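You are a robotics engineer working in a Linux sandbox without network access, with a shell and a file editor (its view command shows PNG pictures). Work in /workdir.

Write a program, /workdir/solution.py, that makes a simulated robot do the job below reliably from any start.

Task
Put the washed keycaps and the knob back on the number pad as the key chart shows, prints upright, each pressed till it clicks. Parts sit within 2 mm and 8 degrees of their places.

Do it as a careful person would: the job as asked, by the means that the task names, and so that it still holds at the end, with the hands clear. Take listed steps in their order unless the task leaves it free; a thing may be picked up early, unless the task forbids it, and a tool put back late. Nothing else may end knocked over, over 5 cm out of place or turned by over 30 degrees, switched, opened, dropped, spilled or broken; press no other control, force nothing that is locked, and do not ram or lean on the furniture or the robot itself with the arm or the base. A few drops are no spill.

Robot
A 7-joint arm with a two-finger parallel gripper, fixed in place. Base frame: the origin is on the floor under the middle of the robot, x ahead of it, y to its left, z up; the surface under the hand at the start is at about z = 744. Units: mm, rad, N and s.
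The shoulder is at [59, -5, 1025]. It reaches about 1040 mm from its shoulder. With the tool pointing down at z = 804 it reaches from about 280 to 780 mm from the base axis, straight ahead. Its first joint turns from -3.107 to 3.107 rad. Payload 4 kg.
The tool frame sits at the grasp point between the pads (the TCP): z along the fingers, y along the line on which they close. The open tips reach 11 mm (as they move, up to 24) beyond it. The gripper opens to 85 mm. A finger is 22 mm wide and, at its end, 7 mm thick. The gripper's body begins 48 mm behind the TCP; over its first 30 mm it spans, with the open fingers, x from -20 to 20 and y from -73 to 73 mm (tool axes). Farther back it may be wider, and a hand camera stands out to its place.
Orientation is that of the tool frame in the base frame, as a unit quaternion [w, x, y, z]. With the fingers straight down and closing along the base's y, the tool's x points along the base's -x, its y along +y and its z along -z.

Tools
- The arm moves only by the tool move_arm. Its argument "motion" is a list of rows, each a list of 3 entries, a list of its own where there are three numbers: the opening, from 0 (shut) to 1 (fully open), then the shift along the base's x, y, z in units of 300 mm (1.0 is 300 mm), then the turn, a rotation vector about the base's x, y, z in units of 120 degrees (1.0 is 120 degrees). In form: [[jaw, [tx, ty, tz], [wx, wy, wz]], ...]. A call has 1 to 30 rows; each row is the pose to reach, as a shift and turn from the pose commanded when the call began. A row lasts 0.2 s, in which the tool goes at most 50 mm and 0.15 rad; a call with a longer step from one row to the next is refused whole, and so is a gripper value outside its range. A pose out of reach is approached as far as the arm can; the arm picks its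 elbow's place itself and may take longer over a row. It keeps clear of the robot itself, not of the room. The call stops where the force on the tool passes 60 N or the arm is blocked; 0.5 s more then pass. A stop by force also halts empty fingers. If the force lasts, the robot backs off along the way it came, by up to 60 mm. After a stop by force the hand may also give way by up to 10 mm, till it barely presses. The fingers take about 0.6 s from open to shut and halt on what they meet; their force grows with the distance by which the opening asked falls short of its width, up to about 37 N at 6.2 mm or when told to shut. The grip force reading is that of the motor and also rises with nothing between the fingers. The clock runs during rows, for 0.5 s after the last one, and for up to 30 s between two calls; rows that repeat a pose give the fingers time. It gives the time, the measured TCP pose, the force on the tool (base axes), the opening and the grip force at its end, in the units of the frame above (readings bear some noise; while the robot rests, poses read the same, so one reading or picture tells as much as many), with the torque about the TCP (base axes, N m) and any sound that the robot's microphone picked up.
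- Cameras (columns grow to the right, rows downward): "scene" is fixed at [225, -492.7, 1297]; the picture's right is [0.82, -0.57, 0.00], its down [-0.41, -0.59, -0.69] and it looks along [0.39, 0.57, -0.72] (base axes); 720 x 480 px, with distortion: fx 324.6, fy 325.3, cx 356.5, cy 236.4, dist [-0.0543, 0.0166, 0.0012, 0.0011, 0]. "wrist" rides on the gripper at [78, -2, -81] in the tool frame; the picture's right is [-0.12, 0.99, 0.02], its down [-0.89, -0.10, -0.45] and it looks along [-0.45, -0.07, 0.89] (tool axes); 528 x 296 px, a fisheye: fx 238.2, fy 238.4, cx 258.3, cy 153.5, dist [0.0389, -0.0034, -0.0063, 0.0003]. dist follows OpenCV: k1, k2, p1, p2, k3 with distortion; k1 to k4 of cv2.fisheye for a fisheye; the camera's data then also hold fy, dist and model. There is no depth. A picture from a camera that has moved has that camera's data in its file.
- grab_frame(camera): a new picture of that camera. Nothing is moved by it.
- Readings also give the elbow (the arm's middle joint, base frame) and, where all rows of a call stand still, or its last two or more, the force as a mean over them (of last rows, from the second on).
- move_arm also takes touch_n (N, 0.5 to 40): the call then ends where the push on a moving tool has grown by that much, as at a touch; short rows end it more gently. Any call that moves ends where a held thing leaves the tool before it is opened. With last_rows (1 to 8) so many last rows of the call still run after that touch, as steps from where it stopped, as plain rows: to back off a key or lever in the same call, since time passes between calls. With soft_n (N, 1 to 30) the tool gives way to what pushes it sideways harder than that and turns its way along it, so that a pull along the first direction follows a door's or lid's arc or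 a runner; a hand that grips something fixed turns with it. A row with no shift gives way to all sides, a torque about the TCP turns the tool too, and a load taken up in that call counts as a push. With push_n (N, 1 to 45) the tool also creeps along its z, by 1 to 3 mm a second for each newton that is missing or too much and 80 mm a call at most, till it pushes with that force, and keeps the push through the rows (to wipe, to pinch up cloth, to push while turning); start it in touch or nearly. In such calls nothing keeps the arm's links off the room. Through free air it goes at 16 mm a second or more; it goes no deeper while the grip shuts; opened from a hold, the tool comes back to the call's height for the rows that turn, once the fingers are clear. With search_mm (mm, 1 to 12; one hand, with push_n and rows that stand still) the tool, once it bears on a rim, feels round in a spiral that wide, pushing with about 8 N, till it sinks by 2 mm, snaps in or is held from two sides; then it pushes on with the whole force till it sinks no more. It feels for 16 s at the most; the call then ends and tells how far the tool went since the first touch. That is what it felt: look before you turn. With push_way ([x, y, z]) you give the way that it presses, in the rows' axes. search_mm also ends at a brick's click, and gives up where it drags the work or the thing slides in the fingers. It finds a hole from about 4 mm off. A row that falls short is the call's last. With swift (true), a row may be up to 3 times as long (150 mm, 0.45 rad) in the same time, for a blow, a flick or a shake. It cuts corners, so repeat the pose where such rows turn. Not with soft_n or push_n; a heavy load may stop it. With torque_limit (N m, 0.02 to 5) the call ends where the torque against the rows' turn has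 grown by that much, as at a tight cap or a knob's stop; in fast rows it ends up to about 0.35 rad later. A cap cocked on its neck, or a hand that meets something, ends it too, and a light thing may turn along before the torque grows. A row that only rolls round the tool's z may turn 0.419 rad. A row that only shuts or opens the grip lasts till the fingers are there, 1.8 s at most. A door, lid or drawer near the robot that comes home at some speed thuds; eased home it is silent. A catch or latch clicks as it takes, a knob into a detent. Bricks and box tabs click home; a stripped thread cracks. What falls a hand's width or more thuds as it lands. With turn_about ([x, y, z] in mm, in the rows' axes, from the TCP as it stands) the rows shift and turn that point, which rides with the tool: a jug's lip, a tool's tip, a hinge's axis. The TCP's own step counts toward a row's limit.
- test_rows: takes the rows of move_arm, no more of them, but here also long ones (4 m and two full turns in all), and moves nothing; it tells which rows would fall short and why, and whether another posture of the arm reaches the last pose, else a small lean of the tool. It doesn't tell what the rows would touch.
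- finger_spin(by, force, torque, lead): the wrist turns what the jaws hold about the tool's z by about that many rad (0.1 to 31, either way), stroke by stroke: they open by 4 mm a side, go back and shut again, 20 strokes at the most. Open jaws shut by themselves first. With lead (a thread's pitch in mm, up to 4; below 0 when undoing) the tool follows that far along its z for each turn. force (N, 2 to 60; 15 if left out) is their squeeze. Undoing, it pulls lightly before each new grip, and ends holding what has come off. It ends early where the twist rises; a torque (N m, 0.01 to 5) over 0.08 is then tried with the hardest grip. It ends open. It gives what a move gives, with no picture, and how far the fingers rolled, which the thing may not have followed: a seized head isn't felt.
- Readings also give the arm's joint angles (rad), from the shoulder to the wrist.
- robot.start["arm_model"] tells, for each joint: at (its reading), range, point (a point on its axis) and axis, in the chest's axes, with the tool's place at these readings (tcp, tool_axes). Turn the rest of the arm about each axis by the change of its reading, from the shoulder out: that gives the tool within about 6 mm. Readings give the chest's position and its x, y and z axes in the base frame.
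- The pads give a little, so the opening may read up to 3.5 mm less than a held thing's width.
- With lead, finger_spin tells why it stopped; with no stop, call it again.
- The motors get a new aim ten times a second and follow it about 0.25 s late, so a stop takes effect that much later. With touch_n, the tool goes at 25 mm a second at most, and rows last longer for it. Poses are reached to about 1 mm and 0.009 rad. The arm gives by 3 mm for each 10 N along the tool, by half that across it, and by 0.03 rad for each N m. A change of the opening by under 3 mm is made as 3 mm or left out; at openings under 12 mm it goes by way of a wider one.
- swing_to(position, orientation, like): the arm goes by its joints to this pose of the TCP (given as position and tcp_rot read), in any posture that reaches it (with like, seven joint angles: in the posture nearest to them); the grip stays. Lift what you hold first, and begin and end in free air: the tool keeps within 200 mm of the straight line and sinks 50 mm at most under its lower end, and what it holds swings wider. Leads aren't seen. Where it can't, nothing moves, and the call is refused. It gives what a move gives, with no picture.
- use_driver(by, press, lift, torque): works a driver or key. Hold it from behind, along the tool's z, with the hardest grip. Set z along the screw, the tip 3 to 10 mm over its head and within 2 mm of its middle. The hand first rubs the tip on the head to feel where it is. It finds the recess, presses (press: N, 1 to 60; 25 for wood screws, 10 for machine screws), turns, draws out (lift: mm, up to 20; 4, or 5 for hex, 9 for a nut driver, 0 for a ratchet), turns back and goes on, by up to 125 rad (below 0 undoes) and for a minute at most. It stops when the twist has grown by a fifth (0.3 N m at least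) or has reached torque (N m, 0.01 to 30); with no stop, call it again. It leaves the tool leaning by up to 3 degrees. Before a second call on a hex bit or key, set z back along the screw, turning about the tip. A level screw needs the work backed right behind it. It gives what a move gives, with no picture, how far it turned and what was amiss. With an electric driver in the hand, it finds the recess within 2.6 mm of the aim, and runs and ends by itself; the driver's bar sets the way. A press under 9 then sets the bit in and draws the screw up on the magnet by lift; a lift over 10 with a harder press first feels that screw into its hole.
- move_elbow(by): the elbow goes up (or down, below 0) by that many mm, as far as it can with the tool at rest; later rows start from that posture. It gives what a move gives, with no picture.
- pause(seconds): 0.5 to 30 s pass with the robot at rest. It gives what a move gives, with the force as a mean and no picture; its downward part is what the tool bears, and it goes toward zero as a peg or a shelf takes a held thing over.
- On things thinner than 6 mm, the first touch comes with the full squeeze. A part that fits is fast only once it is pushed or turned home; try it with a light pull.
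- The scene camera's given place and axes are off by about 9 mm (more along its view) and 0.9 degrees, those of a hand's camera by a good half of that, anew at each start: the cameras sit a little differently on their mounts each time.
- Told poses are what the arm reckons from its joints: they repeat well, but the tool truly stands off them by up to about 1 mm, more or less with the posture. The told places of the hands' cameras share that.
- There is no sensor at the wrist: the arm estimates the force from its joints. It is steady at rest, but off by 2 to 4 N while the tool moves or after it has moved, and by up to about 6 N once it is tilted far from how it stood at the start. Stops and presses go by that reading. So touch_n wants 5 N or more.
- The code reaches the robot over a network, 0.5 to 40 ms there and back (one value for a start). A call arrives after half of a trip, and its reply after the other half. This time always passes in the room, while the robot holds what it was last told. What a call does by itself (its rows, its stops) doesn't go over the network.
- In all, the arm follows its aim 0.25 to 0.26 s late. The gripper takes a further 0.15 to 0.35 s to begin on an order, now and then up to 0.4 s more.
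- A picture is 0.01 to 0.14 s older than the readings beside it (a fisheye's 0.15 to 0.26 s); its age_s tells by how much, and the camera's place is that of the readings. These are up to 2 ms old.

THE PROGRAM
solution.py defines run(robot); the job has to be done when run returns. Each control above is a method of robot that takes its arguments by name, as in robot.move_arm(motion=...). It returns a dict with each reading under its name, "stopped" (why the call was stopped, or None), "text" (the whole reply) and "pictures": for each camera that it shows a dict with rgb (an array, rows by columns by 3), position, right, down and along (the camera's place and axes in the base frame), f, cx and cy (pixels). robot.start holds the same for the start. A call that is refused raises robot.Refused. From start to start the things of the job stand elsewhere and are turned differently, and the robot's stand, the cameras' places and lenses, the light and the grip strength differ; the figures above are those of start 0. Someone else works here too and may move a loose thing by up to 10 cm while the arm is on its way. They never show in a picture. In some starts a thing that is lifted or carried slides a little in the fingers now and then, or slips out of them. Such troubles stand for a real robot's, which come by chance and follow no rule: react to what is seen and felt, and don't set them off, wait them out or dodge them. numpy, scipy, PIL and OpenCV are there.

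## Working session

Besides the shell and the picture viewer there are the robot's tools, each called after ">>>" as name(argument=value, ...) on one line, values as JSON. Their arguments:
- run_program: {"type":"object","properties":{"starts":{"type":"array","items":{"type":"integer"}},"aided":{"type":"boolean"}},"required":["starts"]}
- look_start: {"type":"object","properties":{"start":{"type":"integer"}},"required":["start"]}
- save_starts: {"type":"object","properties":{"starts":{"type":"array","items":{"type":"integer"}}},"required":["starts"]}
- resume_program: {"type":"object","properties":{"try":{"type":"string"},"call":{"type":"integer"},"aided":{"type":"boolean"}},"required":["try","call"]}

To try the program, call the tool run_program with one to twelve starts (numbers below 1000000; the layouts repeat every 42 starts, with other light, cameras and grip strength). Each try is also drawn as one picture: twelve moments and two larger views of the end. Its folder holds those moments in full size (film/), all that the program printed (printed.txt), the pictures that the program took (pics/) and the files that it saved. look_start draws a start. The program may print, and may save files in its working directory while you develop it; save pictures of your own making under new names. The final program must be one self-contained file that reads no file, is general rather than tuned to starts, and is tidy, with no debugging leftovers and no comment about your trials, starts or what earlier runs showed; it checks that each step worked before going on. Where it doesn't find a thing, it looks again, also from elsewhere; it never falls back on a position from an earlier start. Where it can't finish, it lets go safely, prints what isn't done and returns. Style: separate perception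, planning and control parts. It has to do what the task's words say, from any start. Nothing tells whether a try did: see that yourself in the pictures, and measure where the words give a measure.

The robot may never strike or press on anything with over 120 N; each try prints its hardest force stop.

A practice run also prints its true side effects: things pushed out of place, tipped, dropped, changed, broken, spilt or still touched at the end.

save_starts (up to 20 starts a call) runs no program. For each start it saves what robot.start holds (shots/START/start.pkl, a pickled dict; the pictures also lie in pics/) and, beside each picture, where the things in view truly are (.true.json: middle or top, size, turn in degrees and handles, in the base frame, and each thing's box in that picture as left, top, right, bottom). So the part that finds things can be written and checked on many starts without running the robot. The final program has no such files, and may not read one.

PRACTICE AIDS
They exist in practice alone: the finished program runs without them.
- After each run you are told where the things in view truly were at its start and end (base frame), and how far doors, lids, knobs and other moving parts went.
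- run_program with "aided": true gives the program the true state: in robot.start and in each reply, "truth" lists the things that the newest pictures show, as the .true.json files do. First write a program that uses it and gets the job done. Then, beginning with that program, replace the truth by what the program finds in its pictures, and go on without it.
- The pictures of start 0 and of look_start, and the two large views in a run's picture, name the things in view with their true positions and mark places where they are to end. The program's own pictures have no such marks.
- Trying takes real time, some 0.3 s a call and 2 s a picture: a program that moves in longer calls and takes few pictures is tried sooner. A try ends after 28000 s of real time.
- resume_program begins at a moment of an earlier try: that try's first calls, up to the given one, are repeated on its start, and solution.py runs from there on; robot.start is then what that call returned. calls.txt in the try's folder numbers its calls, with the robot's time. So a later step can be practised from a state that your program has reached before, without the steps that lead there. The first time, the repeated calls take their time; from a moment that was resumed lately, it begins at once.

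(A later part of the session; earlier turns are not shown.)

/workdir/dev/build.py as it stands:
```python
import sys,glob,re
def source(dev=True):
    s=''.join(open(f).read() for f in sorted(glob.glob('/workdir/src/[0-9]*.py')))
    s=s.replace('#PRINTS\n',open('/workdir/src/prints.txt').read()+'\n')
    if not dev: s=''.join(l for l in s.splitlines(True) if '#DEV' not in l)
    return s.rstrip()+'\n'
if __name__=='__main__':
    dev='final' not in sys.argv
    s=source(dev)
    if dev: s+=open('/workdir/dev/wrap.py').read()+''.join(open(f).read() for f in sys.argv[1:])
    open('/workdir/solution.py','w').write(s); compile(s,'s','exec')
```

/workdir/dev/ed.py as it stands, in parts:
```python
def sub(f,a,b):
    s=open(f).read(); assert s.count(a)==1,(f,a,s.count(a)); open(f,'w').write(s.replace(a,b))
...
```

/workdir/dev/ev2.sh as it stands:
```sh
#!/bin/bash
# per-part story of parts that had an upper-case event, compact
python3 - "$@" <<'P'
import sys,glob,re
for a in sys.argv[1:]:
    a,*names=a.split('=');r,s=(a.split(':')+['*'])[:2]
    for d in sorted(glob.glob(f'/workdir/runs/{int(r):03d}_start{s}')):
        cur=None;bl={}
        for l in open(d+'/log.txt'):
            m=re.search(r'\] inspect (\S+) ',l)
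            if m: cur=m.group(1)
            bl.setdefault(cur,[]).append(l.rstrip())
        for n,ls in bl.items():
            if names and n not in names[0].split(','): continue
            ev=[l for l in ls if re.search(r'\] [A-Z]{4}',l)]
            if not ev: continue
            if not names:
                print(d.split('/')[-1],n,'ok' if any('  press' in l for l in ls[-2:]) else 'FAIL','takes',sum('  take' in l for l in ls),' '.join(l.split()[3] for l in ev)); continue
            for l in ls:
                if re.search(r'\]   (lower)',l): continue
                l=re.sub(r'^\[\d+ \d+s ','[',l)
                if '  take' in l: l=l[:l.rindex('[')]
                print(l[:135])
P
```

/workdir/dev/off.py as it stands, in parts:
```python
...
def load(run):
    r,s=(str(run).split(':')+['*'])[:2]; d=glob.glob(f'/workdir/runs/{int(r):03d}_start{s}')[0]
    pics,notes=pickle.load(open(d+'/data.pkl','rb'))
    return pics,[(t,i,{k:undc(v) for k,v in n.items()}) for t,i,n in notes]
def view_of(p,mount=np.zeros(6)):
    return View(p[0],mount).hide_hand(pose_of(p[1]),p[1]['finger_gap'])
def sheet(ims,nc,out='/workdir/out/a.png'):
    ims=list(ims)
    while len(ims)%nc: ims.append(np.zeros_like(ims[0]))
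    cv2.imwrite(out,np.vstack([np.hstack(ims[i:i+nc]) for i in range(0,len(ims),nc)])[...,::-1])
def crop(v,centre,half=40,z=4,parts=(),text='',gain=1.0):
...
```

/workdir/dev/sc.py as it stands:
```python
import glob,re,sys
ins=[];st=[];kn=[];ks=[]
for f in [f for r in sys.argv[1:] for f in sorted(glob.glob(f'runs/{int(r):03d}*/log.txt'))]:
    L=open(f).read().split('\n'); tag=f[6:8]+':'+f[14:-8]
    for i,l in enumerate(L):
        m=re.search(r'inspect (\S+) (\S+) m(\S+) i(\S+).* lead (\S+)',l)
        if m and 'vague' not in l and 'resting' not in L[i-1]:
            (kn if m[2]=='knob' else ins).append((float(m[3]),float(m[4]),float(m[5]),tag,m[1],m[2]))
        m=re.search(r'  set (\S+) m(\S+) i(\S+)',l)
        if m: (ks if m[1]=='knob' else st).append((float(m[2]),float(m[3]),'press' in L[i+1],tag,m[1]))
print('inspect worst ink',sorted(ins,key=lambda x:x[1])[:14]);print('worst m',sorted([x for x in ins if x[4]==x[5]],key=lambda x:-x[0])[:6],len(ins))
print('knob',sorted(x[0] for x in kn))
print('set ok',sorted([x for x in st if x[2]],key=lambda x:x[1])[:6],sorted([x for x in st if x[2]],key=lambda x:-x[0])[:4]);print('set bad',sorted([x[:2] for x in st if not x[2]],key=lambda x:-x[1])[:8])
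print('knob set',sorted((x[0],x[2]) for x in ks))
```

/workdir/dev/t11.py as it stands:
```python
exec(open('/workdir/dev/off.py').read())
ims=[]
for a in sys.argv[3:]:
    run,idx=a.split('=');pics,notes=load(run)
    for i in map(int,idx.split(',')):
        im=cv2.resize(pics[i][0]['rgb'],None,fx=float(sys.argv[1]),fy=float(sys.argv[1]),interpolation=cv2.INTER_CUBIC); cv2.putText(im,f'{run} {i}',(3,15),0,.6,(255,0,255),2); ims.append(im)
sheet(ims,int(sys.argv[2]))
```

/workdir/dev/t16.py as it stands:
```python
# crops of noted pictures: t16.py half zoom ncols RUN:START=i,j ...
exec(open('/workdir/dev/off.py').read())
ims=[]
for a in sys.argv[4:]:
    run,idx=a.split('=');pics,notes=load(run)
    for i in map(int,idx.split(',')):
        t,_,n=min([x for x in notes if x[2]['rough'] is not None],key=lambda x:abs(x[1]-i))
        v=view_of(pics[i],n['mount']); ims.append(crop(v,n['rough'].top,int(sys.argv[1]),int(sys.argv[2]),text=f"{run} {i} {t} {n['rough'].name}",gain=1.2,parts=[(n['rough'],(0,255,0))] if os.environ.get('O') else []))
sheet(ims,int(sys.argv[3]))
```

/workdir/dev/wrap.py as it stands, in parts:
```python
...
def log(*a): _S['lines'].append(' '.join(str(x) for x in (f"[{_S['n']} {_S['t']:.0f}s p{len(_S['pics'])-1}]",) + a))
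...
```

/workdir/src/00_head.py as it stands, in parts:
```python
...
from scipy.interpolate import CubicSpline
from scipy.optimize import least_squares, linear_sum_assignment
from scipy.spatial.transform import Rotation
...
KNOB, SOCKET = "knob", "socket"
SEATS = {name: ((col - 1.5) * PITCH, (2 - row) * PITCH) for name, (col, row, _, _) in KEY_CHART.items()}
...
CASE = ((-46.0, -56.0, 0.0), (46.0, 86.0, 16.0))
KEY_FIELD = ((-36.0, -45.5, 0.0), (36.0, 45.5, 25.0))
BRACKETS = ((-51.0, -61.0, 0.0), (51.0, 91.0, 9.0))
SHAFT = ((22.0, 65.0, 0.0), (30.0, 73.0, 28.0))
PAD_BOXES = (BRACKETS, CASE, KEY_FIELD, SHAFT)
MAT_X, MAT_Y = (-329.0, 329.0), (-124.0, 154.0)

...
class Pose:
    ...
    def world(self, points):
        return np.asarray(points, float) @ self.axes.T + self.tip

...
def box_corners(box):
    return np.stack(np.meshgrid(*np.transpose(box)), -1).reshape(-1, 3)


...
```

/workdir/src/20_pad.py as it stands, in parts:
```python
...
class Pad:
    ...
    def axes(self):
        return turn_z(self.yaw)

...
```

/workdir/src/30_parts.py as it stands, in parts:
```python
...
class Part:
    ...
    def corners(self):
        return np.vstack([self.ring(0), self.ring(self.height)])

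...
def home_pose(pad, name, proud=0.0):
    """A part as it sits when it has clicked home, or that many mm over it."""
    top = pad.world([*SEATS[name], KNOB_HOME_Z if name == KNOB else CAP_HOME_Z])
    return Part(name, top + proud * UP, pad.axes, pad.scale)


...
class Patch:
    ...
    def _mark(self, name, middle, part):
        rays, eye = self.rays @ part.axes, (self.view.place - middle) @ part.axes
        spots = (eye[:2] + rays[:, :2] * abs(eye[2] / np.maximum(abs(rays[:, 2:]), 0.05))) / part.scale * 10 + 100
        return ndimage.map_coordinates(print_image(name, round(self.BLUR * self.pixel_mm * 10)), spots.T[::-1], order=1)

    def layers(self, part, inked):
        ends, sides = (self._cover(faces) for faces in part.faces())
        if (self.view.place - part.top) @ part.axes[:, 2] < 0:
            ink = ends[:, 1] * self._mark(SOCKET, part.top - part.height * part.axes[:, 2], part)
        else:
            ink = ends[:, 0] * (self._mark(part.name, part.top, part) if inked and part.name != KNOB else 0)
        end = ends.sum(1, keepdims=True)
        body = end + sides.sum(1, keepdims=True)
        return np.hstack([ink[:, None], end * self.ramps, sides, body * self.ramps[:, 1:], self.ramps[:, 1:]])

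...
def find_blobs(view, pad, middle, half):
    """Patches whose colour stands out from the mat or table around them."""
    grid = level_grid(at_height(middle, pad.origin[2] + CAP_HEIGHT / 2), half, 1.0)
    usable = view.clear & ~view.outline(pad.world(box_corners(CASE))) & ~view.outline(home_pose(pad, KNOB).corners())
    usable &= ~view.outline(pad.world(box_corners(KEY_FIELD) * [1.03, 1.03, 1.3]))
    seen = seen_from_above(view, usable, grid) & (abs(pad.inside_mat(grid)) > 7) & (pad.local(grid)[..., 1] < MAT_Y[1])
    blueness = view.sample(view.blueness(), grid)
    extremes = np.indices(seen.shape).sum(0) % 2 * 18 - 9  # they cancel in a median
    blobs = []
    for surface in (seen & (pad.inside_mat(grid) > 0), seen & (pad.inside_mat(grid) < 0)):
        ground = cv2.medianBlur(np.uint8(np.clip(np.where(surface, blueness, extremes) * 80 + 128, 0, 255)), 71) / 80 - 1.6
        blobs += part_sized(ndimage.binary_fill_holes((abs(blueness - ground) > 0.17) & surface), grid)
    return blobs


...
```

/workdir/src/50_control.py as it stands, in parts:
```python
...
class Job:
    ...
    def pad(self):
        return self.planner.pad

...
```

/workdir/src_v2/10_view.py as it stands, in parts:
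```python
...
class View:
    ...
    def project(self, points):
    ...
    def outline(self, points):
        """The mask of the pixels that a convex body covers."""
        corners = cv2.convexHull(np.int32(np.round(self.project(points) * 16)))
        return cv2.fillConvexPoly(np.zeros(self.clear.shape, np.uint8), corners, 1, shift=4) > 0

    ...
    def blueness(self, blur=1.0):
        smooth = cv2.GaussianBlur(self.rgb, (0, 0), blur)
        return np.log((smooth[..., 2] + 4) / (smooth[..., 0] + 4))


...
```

```bash
cd /workdir && sed -i 's/ lead (\\S+)/ lead \\[?([\\d.]+)/' dev/sc.py && python3 dev/sc.py 12 13
```

```text
inspect worst ink [(0.5, 0.29, 0.0, '13:9', '8', 'Num'), (0.48, 0.29, 0.02, '13:9', 'knob', 'Num'), (0.27, 0.3, 0.08, '13:3', '3', 'Num'), (0.45, 0.31, 0.0, '13:9', 'Num', 'Num'), (0.23, 0.32, 0.05, '13:9', 'Num', 'x'), (0.46, 0.32, 0.0, '13:9', '8', 'Num'), (0.47, 0.33, 0.0, '13:9', 'Num', 'Num'), (0.48, 0.33, 0.0, '13:9', 'Num', 'Num'), (0.27, 0.37, 0.16, '13:3', 'Num', 'x'), (0.47, 0.38, 0.02, '13:3', '4', 'Num'), (0.47, 0.4, 0.07, '13:3', 'Num', 'Num'), (0.08, 0.59, 0.4, '12:18', 'Enter', 'Enter'), (0.35, 0.64, 0.09, '13:11', 'knob', 'Num'), (0.21, 0.64, 0.13, '13:9', 'knob', 'Num')]
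worst m [(0.48, 0.33, 0.0, '13:9', 'Num', 'Num'), (0.47, 0.4, 0.07, '13:3', 'Num', 'Num'), (0.47, 0.33, 0.0, '13:9', 'Num', 'Num'), (0.45, 0.31, 0.0, '13:9', 'Num', 'Num'), (0.16, 1.11, 0.9, '12:2', 'Num', 'Num'), (0.1, 1.88, 1.0, '12:2', '9', '9')] 320
knob [0.03, 0.04, 0.04, 0.04, 0.05, 0.06, 0.06, 0.07, 0.08, 0.1, 0.11, 0.11, 0.12, 0.12, 0.15, 0.2, 0.31, 0.35, 0.41, 0.41, 0.42, 0.42, 0.42, 0.42, 0.43, 0.43, 0.43, 0.43, 0.44, 0.46, 0.48, 0.49]
set ok [(0.13, 0.45, True, '13:10', 'Enter'), (0.06, 0.49, True, '12:18', 'Enter'), (0.24, 0.51, True, '12:2', 'Num'), (0.13, 0.61, True, '12:8', 'Num'), (0.07, 0.63, True, '12:8', 'Enter'), (0.13, 0.66, True, '13:11', 'Num')] [(0.24, 0.51, True, '12:2', 'Num'), (0.18, 1.08, True, '12:2', '4'), (0.15, 1.06, True, '12:6', '4'), (0.14, 0.8, True, '12:5', 'Num')]
set bad [(0.53, 0.36), (0.63, 0.21), (0.51, 0.19), (0.48, 0.19), (0.58, 0.19), (0.43, 0.11), (0.51, 0.1), (0.65, 0.09)]
knob set [(0.17, True), (0.18, True), (0.22, True), (0.24, True), (0.26, True), (0.33, True), (0.38, True), (0.41, False), (0.48, False), (0.51, True), (0.63, False), (0.68, False), (0.72, False), (0.75, False), (0.79, False)]
```

```bash
cd /workdir && export OMP_NUM_THREADS=1 && cat > dev/t17.py <<'E'
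exec(open('/workdir/dev/off.py').read())
ims=[]
for d in sorted(glob.glob('runs/01[123]_*')):
    run=d[6:8]+':'+d[14:]; pics,notes=load(run)
    L=[x for x in notes if x[0] in('set','final')]
    out=[]
    for t,i,n in L[-3:]:
        v=view_of(pics[i],n['mount']);k=home_pose(n['pad'],KNOB,1.3)
        m=v.outline(k.corners()); ring=ndimage.binary_dilation(m,iterations=6)&~ndimage.binary_dilation(m,iterations=3)
        b=v.blueness(); 
        out.append(f"{t} {np.median(b[m]):.2f} {np.median(b[ring]):.2f} {np.median(v.rgb[m][:,0]):.0f}/{np.median(v.rgb[ring][:,0]):.0f}")
        if t=='final': ims.append(crop(v,k.top,25,3,text=run))
    print(run,' | '.join(out))
sheet(ims,10)
E
python3 dev/t17.py
```

```text
11:16 set 0.00 0.02 84/87 | set -1.15 -0.03 58/27 | final -1.18 -0.02 112/56
11:18 set -1.15 -0.18 55/25 | set -1.27 -0.13 82/47 | final -1.20 -0.14 99/45
11:2 set nan nan nan/nan | set nan nan nan/nan | final -1.22 -0.15 62/33
11:26 set -1.14 0.07 83/47 | set -1.08 0.55 91/69 | final -1.19 0.06 78/39
11:3 set nan nan nan/nan | set -1.35 -0.06 69/60 | final -1.36 -0.11 107/50
11:4 set nan nan nan/nan | set -1.04 0.01 112/70 | final -1.03 -0.01 111/54
11:5 set -0.05 0.13 54/52 | set -1.10 -0.06 97/46 | final -1.18 -0.07 80/36
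11:8 set nan nan nan/nan | set -1.23 0.03 85/42 | final -1.36 0.06 78/36
12:1 set -0.08 -0.07 42/41 | set -1.31 -0.03 118/54 | final -1.32 -0.03 111/50
12:18 set -0.15 -0.13 64/60 | set -1.24 -0.15 117/56 | final -1.21 -0.15 135/65
12:2 set -0.12 -0.11 47/45 | set -1.21 -0.12 88/42 | final -1.22 -0.13 85/40
12:5 set -0.12 -0.11 34/35 | set -1.30 -0.14 65/29 | final -1.29 -0.14 64/27
12:6 set 0.07 0.08 47/45 | set -1.38 0.06 91/36 | final -1.37 0.06 92/36
12:8 set 0.03 0.05 49/45 | set -1.31 0.02 83/43 | final -1.34 0.03 76/37
13:10 set -0.13 -0.12 70/68 | set -1.04 -0.13 128/66 | final -1.04 -0.13 115/60
13:11 set -0.02 0.00 39/40 | set 0.04 0.05 66/65 | final 0.04 0.06 58/56
13:3 set -0.07 -0.07 63/62 | set -1.38 -0.09 97/43 | final -1.34 -0.10 110/49
13:4 set 0.01 0.03 68/64 | set -1.05 0.02 153/67 | final -1.05 0.02 158/70
13:7 set -0.05 -0.02 52/51 | set -0.04 -0.02 56/55 | final -0.03 -0.01 54/55
13:9 set -0.08 -0.04 47/46 | set -0.07 -0.05 55/54 | final 0.50 0.51 50/59
numpy/_core/fromnumeric.py:3860: RuntimeWarning: Mean of empty slice.
  return _methods._mean(a, axis=axis, dtype=dtype,
numpy/_core/_methods.py:144: RuntimeWarning: invalid value encountered in divide
  ret = ret.dtype.type(ret / rcount)
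```

View /workdir/out/a.png

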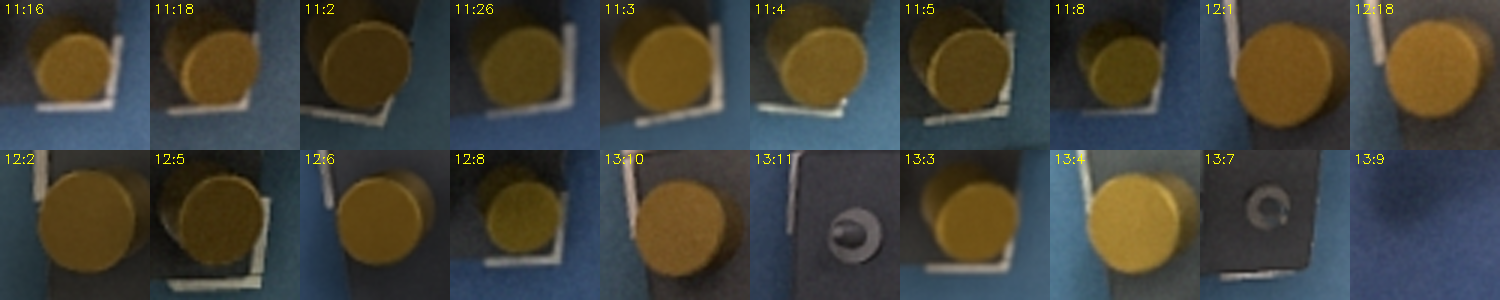

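```bash
cd /workdir && export OMP_NUM_THREADS=1; tail -22 runs/013_start9/log.txt | cut -c1-170; grep calib runs/013_start9/log.txt | cut -c1-100; python3 - <<'E'
exec(open('/workdir/dev/off.py').read())
pics,notes=load('13:9'); print(len(pics))
E
python3 dev/t11.py 1.0 3 13:9=293,311,-1
```

```text
[1168 1978s p354] NOGRIP knob [0.3 1.3 1.8]
[1174 1987s p357] inspect knob knob m0.31 i0.00 moved [-5.1  4.9  0. ] -21 lead 1.0 
[1175 1990s p357]   take [  0.    0.  -10.2] lean 0 roll 6 0.7 [0.845, 1.396, 1.553, 1.134, -1.408, 1.627, 0.75]
[1177 1992s p357]   gap 19.4 23.6 66.4
[1178 1994s p357] NOGRIP knob [0.1 0.2 0.3]
[1184 2001s p360] inspect knob Num m0.21 i0.64 moved [ 4.7  4.3 -3.5] 20 lead 0.13 
[1190 2009s p363] resting knob m0.64 i0.00 93 [-92.4 -75.   14.5]
[1190 2009s p363] inspect knob knob m0.00 i0.00 moved [ 2.  -0.1  0. ] 0 lead 1.0 vague
[1191 2024s p363] MISS [ 1.4 -2.6  8.4] [-2.2 -1.8 16. ] [0.918, 1.381, 1.614, 1.525, -1.375, 1.607, 0.853]
[1191 2024s p363]   take [  0.    0.  -13.1] lean 0 roll -1 0.87 [0.918, 1.381, 1.614, 1.525, -1.375, 1.607, 0.853]
[1192 2025s p363] MISS [ 2.2 -1.  10.5] [-0.1 -1.6 19.3] [0.911, 1.396, 1.583, 1.531, -1.401, 1.583, 0.86]
[1192 2025s p363] NOGRIP knob [ 2.2 -1.  10.5]
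[1200 2042s p367] inspect knob None
[1206 2057s p370] inspect knob None
[1212 2072s p373] inspect knob None
[1218 2087s p376] resting knob m0.68 i0.00 93 [-16.7 -72.7  14.5]
[1218 2087s p376] inspect knob knob m0.00 i0.00 moved [-1.8 -4.9  0. ] -16 lead 1.0 vague
[1219 2106s p376]   take [ 0.   0.  -0.8] lean 0 roll 7 0.09 [0.763, 1.37, 1.609, 1.496, -1.377, 1.625, 0.979]
[1220 2107s p376] MISS [-1.   6.4 14.1] [-9.7  6.8 25.5] [0.763, 1.377, 1.6, 1.504, -1.4, 1.628, 0.997]
[1220 2107s p376] NOGRIP knob [-1.   6.4 14.1]
[1220 2107s p376] TIRED knob
[1222 2112s p377] cpu 455
[23 30s p10] calib 11 [674.   68.1 746.1] -76.28 0.9886 [  0.9  -2.8 -12.2] [-0.4 -0.2 -0.5] res 0.9
[40 62s p17] calib 11 [674.   68.1 745.7] -76.28 0.9887 [  0.9  -3.  -11.8] [-0.4 -0.2 -0.5] res 0.9
378
```

View /workdir/out/a.png

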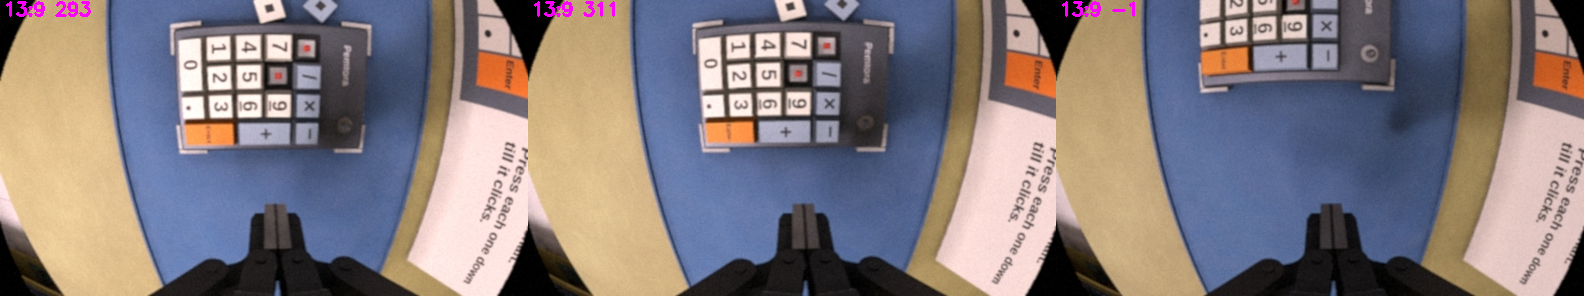

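```bash
cd /workdir && export OMP_NUM_THREADS=1; python3 - <<'E'
exec(open('/workdir/dev/off.py').read())
pics,notes=load('13:9'); last=None
print({t['name'] if 'name' in t else str(t.keys()) for t in pics[300][2]})
for i,p in enumerate(pics):
    if i<280 or not p[2]: continue
    c=[t['centre'] for t in p[2] if 'wide' in str(t.get('name',t))]
    if c and (last is None or np.linalg.norm(np.subtract(c[0],last))>1): print(i,c[0]); last=c[0]
E
grep -E "p31[0-9]\]" runs/013_start9/log.txt | cut -c1-120
```

```text
{'wide keycap', 'keycap', 'long keycap'}
280 [633.0, 77.0, 772.0]
311 [627.0, 78.0, 772.0]
318 [596.0, 121.0, 784.0]
319 [595.0, 121.0, 772.0]
[1056 1728s p310] resting knob m0.54 i0.00 93 [50.1 79.5 14.5]
[1056 1728s p310] inspect knob knob m0.00 i0.00 moved [-2.   1.7  0. ] 0 lead 1.0 vague
[1057 1741s p310]   take [-3.   0.  -5.9] lean 0 roll -35 0.36 [0.311, 1.414, 1.499, 0.571, -1.426, 1.662, -0.291]
[1059 1744s p310]   gap 19.0 0.0 75.8
[1060 1746s p310] NOGRIP knob [ 3.4 -2.8  3.5]
[1069 1761s p314] inspect knob None
[1075 1768s p317] resting knob m0.60 i0.00 93 [-44.5 -57.5  14.5]
[1075 1768s p317] inspect knob knob m0.00 i0.00 moved [-0.2 -0.8  0. ] 0 lead 1.0 vague
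[1076 1780s p317]   take [  3.    0.  -13.1] lean 0 roll -42 0.79 [0.803, 1.408, 1.618, 1.463, -1.419, 1.635, 0.117]
[1078 1782s p317]   gap 19.6 33.4 95.5
[1079 1786s p317] MISS [-2.   2.1 -0.1] [-2.7  2.7 -7.7] [0.93, 1.421, 1.627, 1.545, -1.415, 1.628, 0.068]
[1081 1788s p318]   lower 1.0 [-2.2  2.   0.7] [-6.3  2.4 -5.2] 33.4
```

```bash
cd /workdir && export OMP_NUM_THREADS=1; dev/ev2.sh 13:10=knob,5,7 13:4=knob 13:3=knob 13:9=6,5 | grep -v "  gap" | cut -c1-120
```

```text
[p61] inspect 5 5 m0.03 i2.70 T[ 2.1 -0.6  0.3] 0 0 moved [-0.1 -0.2  0. ] 0 lead 1.85
[p61]   take [ 0.   0.  -6.4] lean 0 roll 93 0.61 
[p61] DROP 5 [-7.9 -1.5 69.8]
[p62]   set 5 m0.52 i0.00 T[-4.6 -0.7  1.8] -10 40 [ 2.1 -3.1] -7.8
[p62] MISSET 5
[p63] change 374 [-15.7   7.4  36. ] 5 m0.00 i0.00 T[ 0.6 -3.3  4.3] 177 40
[p63] inspect 5 5 m0.00 i0.00 T[ 0.6 -3.3  4.3] 177 40 moved [0. 0. 0.] 0 lead 1.0 vague
[p63]   take [ 0.   0.  -4.3] lean 0 roll 77 0.39 
[p63] STOPPED stopped in row 8: the held thing left the tool; the commanded pose is now the measured one [] [-1.475, 0.9
[p64] LOST 5 0.0 [25.9 -2.8 49.3]
[p72] survey 11 lacks [] vague []
[p73] inspect 5 5 m0.03 i2.50 T[ 2.1 -0.9  0.3] -0 0 moved [0.7 0.1 0. ] 0 lead 1.62
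[p73]   take [ 0.   0.  -6.4] lean 0 roll 134 0.61 
[p75]   set 5 m0.03 i2.54 T[ 0.8 -1.2  0.8] 1 0 [ 0.6 -0.6] 0.4
[p75]   press 5 0.1 22.0 [ 0.1 -0.6 22.2] after -1.1
[p139] inspect 7 7 m0.03 i2.44 T[ 1.  -1.5  0.3] 0 0 moved [-0. -0.  0.] 0 lead 2.01
[p139]   take [ 0.   0.  -7.5] lean 0 roll -33 0.7 
[p139] DROP 7 [-62.3  10.5  70.3]
[p143] resting 7 m0.14 i0.01 T[ 1.5  0.  -0.2] 180 104 99 [-92.5  38.9  11. ]
[p143] inspect 7 7 m0.14 i0.01 T[ 1.5  0.  -0.2] 180 104 moved [ 0.7  5.3 -3.6] 180 lead 1.0
[p143]   take [ 4.6  0.  -1.1] lean 39 roll 94 0.4 
[p145] inspect 7 7 m0.04 i2.34 moved [-3.9 -0.7 -2.3] -180 lead 1.98
[p145]   take [ 0.   0.  -7.5] lean 0 roll -24 0.7 
[p147] inspect 7 7 m0.04 i2.24 T[ 0.9 -0.8  1.1] 1 0 moved [-0.2 -1.1  0. ] 0 lead 1.0
[p147]   take [ 0.   0.  -2.4] lean 0 roll -102 0.26 
[p147] STOPPED stopped in row 7: the held thing left the tool; the commanded pose is now the measured one [] [-1.058, 0.
[p148] LOST 7 10.5 [-27.9  19.4  41. ]
[p149]   set 7 m0.04 i2.15 T[ 0.8 -1.4  0.8] 0 0 [-0.3 -0.8] -0.7
[p149]   press 7 0.2 14.0 [ 0.6 -1.  14.5] after -0.9
[p190] inspect knob knob m0.06 i0.00 moved [ 0.3 -0.8  0. ] 6 lead 1.0
[p190]   take [ 1.   0.  -9.8] lean 8 roll 14 0.7 
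[p190] DROP knob [ 0.4 67.7 69.9]
[p191]   set knob m0.68 i0.00 [-4.3  0.5] -21.3
[p191] MISSET knob
[p192] change 472 [ 1.5 67.8 30.5] knob m0.00 i0.00
[p192] inspect knob knob m0.00 i0.00 moved [0. 0. 0.] 0 lead 1.0 vague
[p192]   take [ 0.   0.  -2.9] lean 0 roll -4 0.22 
[p192] NOGRIP knob [-0.3  0.1 -0.3]
[p193] change 454 [ 0.6 67.6 30.5] knob m0.00 i0.00
[p193] inspect knob knob m0.00 i0.00 moved [0. 0. 0.] 0 lead 1.0 vague
[p193]   take [ 0.   0.  -2.9] lean 0 roll -25 0.22 
[p195] inspect knob knob m0.04 i0.00 moved [-0.9  0.3  0. ] -105 lead 1.0
[p195]   take [ 0.   0.  -9.9] lean 0 roll -16 0.7 
[p197]   set knob m0.24 i0.00 [0.1 0.6] -1.8
[p197]   press knob 0.1 14.0 [ 0.9  0.4 14.7] after -1.1
[p198] cpu 117
[p161] inspect knob knob m0.04 i0.00 moved [-0.4 -0.6  0. ] 4 lead 1.0
[p161]   take [ 1.   0.  -9.9] lean 8 roll -42 0.7 
[p161] DROP knob [-21.7  82.1  69.8]
[p162]   set knob m0.75 i0.00 [ 1.4 -3.8] -5.3
[p162] MISSET knob
[p163] change 552 [-22.4  80.4  30.5] knob m0.00 i0.00
[p166] inspect knob None
[p166] inspect knob knob m0.00 i0.00 moved [0. 0. 0.] 0 lead 1.0 vague
[p166]   take [  0.    0.  -12.8] lean 0 roll -10 0.87 
[p170] inspect knob None
[p173] inspect knob knob m0.15 i0.00 moved [-0.5 -0.6  0. ] 69 lead 1.0
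[p173]   take [  0.   0. -10.] lean 0 roll 6 0.7 
[p175]   set knob m0.22 i0.00 [-0.4  1.3] 10.3
[p175]   press knob -0.3 29.0 [ 0.1 -1.  27.6] after -1.5
[p176] cpu 108
[p298] inspect knob knob m0.03 i0.00 moved [ 0.3 -0.6 -0. ] 6 lead 1.0
[p298]   take [  0.    0.  -10.3] lean 0 roll -52 0.7 
[p298] DROP knob [-32.9  76.3  69.2]
[p299]   set knob m0.72 i0.00 [-2.9  2.1] 9.0
[p299] MISSET knob
[p300] change 671 [-32.3  76.   30.5] knob m0.00 i0.00
[p300] inspect knob knob m0.00 i0.00 moved [0. 0. 0.] 0 lead 1.0 vague
[p300]   take [  0.    0.  -13.2] lean 0 roll -78 0.87 
[p302] inspect knob knob m0.04 i0.00 moved [-0.1  1.3  0. ] -5 lead 1.0
[p302]   take [  0.    0.  -10.3] lean 0 roll -2 0.7 
[p304]   set knob m0.38 i0.00 [1.2 0.3] 2.0
[p304]   press knob -0.5 14.0 [-0.1 -1.2 13. ] after -1.4
[p305] cpu 352
[p98] inspect 6 6 m0.04 i1.96 T[-0.2 -0.2  0.1] 0 0 moved [ 0. -0.  0.] 0 lead 1.09
[p98]   take [-3.   0.  -6.6] lean 0 roll 31 0.59 
[p99] BACK 6
[p101] inspect 6 6 m0.04 i2.19 T[-0.2  0.2  0.1] -0 0 moved [0.  0.4 0. ] 0 lead 1.4
[p101]   take [-3.   0.  -6.6] lean 0 roll 30 0.59 
[p103]   set 6 m0.03 i2.32 T[-0.5  0.1  0.2] -0 0 [0.3 0.2] 0.3
[p103]   press 6 -0.0 14.0 [ 0.4 -0.7 14.9] after -1.2
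[p104] inspect 5 5 m0.02 i2.64 T[-0.1  0.1  0.1] -0 0 moved [0.5 0.3 0. ] 0 lead 1.66
[p104]   take [ 0.   0.  -6.6] lean 0 roll 117 0.61 
[p105] BACK 5
[p105] STOPPED stopped in row 20: the held thing left the tool; the commanded pose is now the measured one [] [0.321, 1.
[p106] LOST 5 12.2 [ 95.6 -31.6  49. ]
[p107]   set 5 m0.43 i0.01 [ 2.4 -0.5] 0.0
[p107] MISSET 5
[p109] inspect 5 5 m0.02 i2.49 T[-0.4 -0.4  0.1] -1 0 moved [ 0.4 -1.2  0. ] -1 lead 1.52
[p109]   take [ 0.   0.  -6.6] lean 0 roll 24 0.61 
[p111]   set 5 m0.02 i2.53 T[-0.1  0.4  0.2] -0 0 [0.1 0.2] -0.1
[p111]   press 5 -0.0 14.0 [ 2.5  1.4 15. ] after -1.1
```

```bash
cd /workdir && export OMP_NUM_THREADS=1; grep -E "p(99|100|102|105|106)\]" runs/013_start9/log.txt | cut -c1-140; grep -E "p13[01]\]" runs/013_start4/log.txt | cut -c1-140;  O=1 python3 dev/t16.py 45 4 5 13:9=99,100,102,105,110
```

```text
[369 656s p99]   lower 1.0 [ 1.  -0.1  4.4] [-1.1  0.   8.8] 14.4
[371 659s p99]   lower 1.0 [ 1.  -1.   4.5] [-1.  -3.9  8.4] 14.4
[373 662s p99]   lower 1.0 [0.6 0.7 4.5] [-1.9  0.4  9.2] 14.4
[375 665s p99]   lower 1.0 [ 0.1 -0.3  4.6] [-2.6 -0.9  9. ] 14.4
[377 668s p99]   lower 1.0 [1.4 0.1 4.6] [-0.   0.6  8.9] 14.4
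[377 668s p99] BACK 6
[380 673s p100]   lower 1.0 [0.6 0.6 5. ] [-1.9 -0.6  9.1] 14.4
[391 690s p102]   lower 1.0 [ 0.1  0.1 -0.3] [-1.1 -0.3  2.8] 16.7
[409 718s p105]   lower 1.0 [0.3 0.4 2.4] [-0.8  0.1  4.1] 15.6
[411 721s p105]   lower 1.0 [-0.2  0.9  2.9] [-1.9  2.2  5. ] 15.6
[413 724s p105]   lower 1.0 [ 0.4 -0.9  2.2] [ 0.  -0.9  3.5] 15.6
[415 726s p105]   lower 1.0 [0.6 0.5 2.3] [2.4 0.8 4.3] 15.6
[417 729s p105]   lower 1.0 [-0.9  0.1  2.2] [-3.5  1.3  4.4] 15.6
[417 729s p105] BACK 5
[418 733s p105] STOPPED stopped in row 20: the held thing left the tool; the commanded pose is now the measured one [] [0.321, 1.025, 0.836,
[420 734s p106] LOST 5 12.2 [ 95.6 -31.6  49. ]
[497 806s p130] STOPPED stopped in row 6: the held thing left the tool; the commanded pose is now the measured one [] [-1.049, 0.953, 0.257,
[497 806s p130]   lower 1.0 [ 0.1 -0.6  0.3] [0.1 0.  1.9] 10.1
[501 810s p131]   set 8 m0.04 i2.40 T[0.3 0.5 0.2] 0 0 [-0.2  0.4] 4.9
[506 819s p131]   press 8 -0.4 36.0 [ 0.5 -1.7 32.8] after -1.5
```

View /workdir/out/a.png

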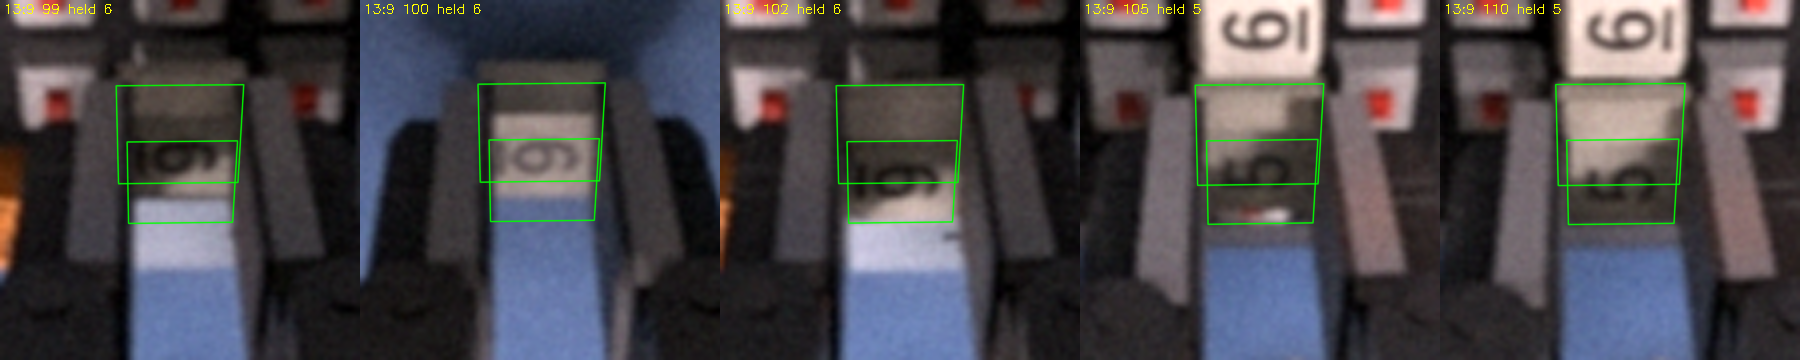

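```bash
cd /workdir && cat > dev/sl.py <<'E'
import glob,re,sys,numpy as np
rest=[]
for f in [f for r in sys.argv[1:] for f in sorted(glob.glob(f'runs/{int(r):03d}*/log.txt'))]:
    tag=f[6:8]+':'+f[14:-8]; g=None
    for l in open(f):
        if 'inspect' in l: name=l.split()[4]; vague='vague' in l or ' 104 ' in l or ' 180 moved' in l
        if '  take' in l: depth=float(re.search(r'take \[(.*?)\]',l)[1].split()[2])
        m=re.search(r'  gap (\S+) (\S+) (\S+)',l)
        if m: g=float(m[2]); F=m[3]
        m=re.search(r'  lower (\S+) \[(.*?)\] \[.*\] (\S+)',l)
        if m and g and not vague:
            z=float(m[2].split()[2]); d=g-float(m[3])
            if abs(d)>.35 or z>1.3: print(tag,name,'depth',depth,'F',F,'dgap %.1f'%d,'over',z)
            else: rest.append(d)
            g=None
print(len(rest),np.std(rest))
E
python3 dev/sl.py 12 13
```

```text
12:18 Enter depth -8.7 F 29.2 dgap 0.5 over 1.5
12:18 5 depth -6.5 F 32.4 dgap 0.5 over 0.7
12:18 2 depth -7.5 F 35.7 dgap 0.8 over 1.6
12:2 2 depth -2.4 F 18.7 dgap 5.0 over 0.4
12:5 / depth -5.3 F 22.4 dgap 0.0 over 1.7
12:8 0 depth -6.2 F 27.2 dgap 0.5 over 0.0
12:8 2 depth -7.3 F 27.4 dgap 0.0 over 6.7
13:4 8 depth -2.4 F 13.4 dgap 3.8 over 0.3
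13:7 - depth -6.4 F 19.7 dgap 0.4 over -0.1
13:7 6 depth -6.4 F 18.8 dgap 0.4 over -0.4
13:7 knob depth -9.9 F 17.7 dgap 0.5 over 11.0
13:7 knob depth -9.9 F 18.1 dgap 0.5 over 10.6
13:7 knob depth -9.9 F 18.5 dgap 0.0 over 12.3
13:7 knob depth -9.9 F 17.5 dgap 0.0 over 12.1
13:7 knob depth -9.9 F 17.5 dgap 0.7 over 12.2
13:7 knob depth -9.9 F 17.6 dgap 0.0 over 12.3
13:7 knob depth -9.9 F 18.3 dgap 0.0 over 12.1
13:7 knob depth -9.9 F 18.0 dgap 0.5 over 11.9
13:7 knob depth -9.9 F 18.4 dgap 0.0 over 12.2
13:7 knob depth -9.9 F 18.7 dgap 0.0 over 12.2
13:9 6 depth -6.6 F 37.1 dgap 2.3 over 4.4
13:9 5 depth -6.6 F 34.4 dgap 1.1 over 2.4
13:9 1 depth -7.7 F 33.6 dgap 1.1 over 3.1
266 0.02202699560194024
```

```bash
cd /workdir && python3 - <<'E'
import glob,re,numpy as np
for f in sorted(glob.glob('runs/0*/log.txt')):
    tag=f[6:8]+':'+f[14:-8]; ev=[];k=0;seen=[]
    for l in open(f):
        if 'DROP' in l or 'LOST' in l: break
        m=re.search(r'inspect (\S+) (\S+)',l)
        if m:
            first=m[1] not in seen
            if first: seen.append(m[1])
            mv=re.search(r'moved \[(.*?)\]',l)
            if first and (m[2]=='None' or mv and np.linalg.norm([float(x) for x in mv[1].split()])>5): ev.append(f'#{len(seen)} {m[1]} gone')
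        if 'NOGRIP' in l: ev.append(f'#{len(seen)} nogrip')
    if ev: print(tag,len(seen),ev[:4])
print(len(glob.glob('runs/0*/log.txt')))
E
```

```text
12:8 18 ['#4 nogrip']
13:9 2 ['#1 nogrip']
23
```

```bash
cd /workdir && export OMP_NUM_THREADS=1; ls shots/3 shots/3/pics | head -12; python3 - <<'E'
exec(open('/workdir/dev/off.py').read())
for d in sorted(glob.glob('runs/01[0-3]_*')):
    run=d[6:8]+':'+d[14:]; pics,notes=load(run)
    T=[t for f in glob.glob(f'shots/{d[14:]}/**/*.true.json',recursive=True) for t in (lambda j: j if isinstance(j,list) else j['things'])(json.load(open(f)))]
    if run=='13:3': print({t['name'] for t in T}, T[0])
    S=np.array([t['centre'] for t in T]); ev=[]
    for i,p in enumerate(pics[:20]):
        for t in p[2] or []:
            if np.linalg.norm(S-t['centre'],axis=1).min()>4 and t['centre'][2]<S[:,2].max()+2:
                ev.append((i,t['name'],t['centre'][:2])); S=np.vstack([S,t['centre']])
    print(run,len(T),ev[:3])
E
```

```text
shots/3:
pics
start.pkl

shots/3/pics:
000_scene.json
000_scene.png
000_scene.true.json
000_wrist.json
000_wrist.png
000_wrist.true.json
10:0 32 []
10:1 32 [(2, 'keycap', [718.0, -67.0]), (18, 'keycap', [607.0, -43.0])]
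11:16 32 []
11:18 32 []
11:2 32 [(19, 'keycap', [635.0, -346.0])]
11:26 32 []
11:3 32 [(19, 'keycap', [683.0, -247.0])]
11:4 32 []
11:5 32 []
11:8 32 []
12:1 32 [(2, 'keycap', [718.0, -67.0])]
12:18 32 []
12:2 32 []
12:5 32 []
12:6 32 []
12:8 32 []
13:10 32 []
13:11 32 []
{'wide keycap', 'long keycap', 'keycap'} {'name': 'keycap', 'centre': [780.0, -237.0, 745.0], 'size': [18.0, 18.0, 11.0], 'yaw': 105.0, 'tilt': 0, 'foot_top_z': [740.0, 751.0], 'box': [81, 228, 91, 237]}
13:3 32 []
13:4 32 []
13:7 32 []
13:9 32 []
```

```bash
cd /workdir && cp -r src src_v3 && cat dev/ed.py && python3 - <<'E'
exec(open('/workdir/dev/ed.py').read())
sub(H,'from scipy.optimize import least_squares, linear_sum_assignment','from scipy.optimize import least_squares')
sub(H,'''BRACKETS = ((-51.0, -61.0, 0.0), (51.0, 91.0, 9.0))
SHAFT = ((22.0, 65.0, 0.0), (30.0, 73.0, 28.0))
PAD_BOXES = (BRACKETS, CASE, KEY_FIELD, SHAFT)''','''SHAFT = ((22.0, 65.0, 0.0), (30.0, 73.0, 28.0))
BRACKETS = [((x, y, 0.0), (x + 25, y + 25, 9.0)) for x in (-52.0, 27.0) for y in (-62.0, 67.0)]
PAD_BOXES = (CASE, KEY_FIELD, SHAFT, *BRACKETS)''')
sub(P,'''            ink = ends[:, 1] * self._mark(SOCKET, part.top - part.height * part.axes[:, 2], part)''','''            ink = ends[:, 1] * (self._mark(SOCKET, part.top - part.height * part.axes[:, 2], part) if inked else 0)''')
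sub(P,'''    usable = view.clear & ~view.outline(pad.world(box_corners(CASE))) & ~view.outline(home_pose(pad, KNOB).corners())
    usable &= ~view.outline(pad.world(box_corners(KEY_FIELD) * [1.03, 1.03, 1.3]))
''','''    bodies = [pad.world(box_corners(box)) for box in PAD_BOXES] + [home_pose(pad, name).corners() for name in SEATS]
    usable = view.clear & ~np.any([view.outline(body) for body in bodies], axis=0)
''')
E
export OMP_NUM_THREADS=1; cat > dev/t18.py <<'E'
exec(open('/workdir/dev/off.py').read())
ims=[]
for run,idx in (('13:9',(49,55)),('13:7',(131,132)),('13:11',(109,117,121)),('13:3',(59,))):
    pics,notes=load(run); n=notes[-1][2]
    for i in idx:
        v=view_of(pics[i],n['mount']); z=3
        im=cv2.resize(pics[i][0]['rgb'],None,fx=z,fy=z,interpolation=cv2.INTER_CUBIC)
        for b in (CASE,*BRACKETS):
            q=cv2.convexHull(np.int32((v.project(n['pad'].world(box_corners(b)))+.5)*z)); cv2.polylines(im,[q],True,(0,255,0),1)
        c=np.int32(v.project(n['pad'].world([0,15,0]))*z); big=cv2.copyMakeBorder(im,400,400,400,400,0)
        ims.append(cv2.resize(big[c[1]+50:c[1]+750,c[0]+50:c[0]+750],(450,450),interpolation=cv2.INTER_AREA))
sheet(ims,4)
E
python3 dev/t18.py
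```

```text
def sub(f,a,b):
    s=open(f).read(); assert s.count(a)==1,(f,a,s.count(a)); open(f,'w').write(s.replace(a,b))
def between(f,a,b,new):
    s=open(f).read(); i=s.index(a); j=s.index(b,i) if b else len(s); open(f,'w').write(s[:i]+new+s[j:])
H,V,PD,P,PL,C=['/workdir/src/'+n+'.py' for n in ('00_head','10_view','20_pad','30_parts','40_plan','50_control')]
```

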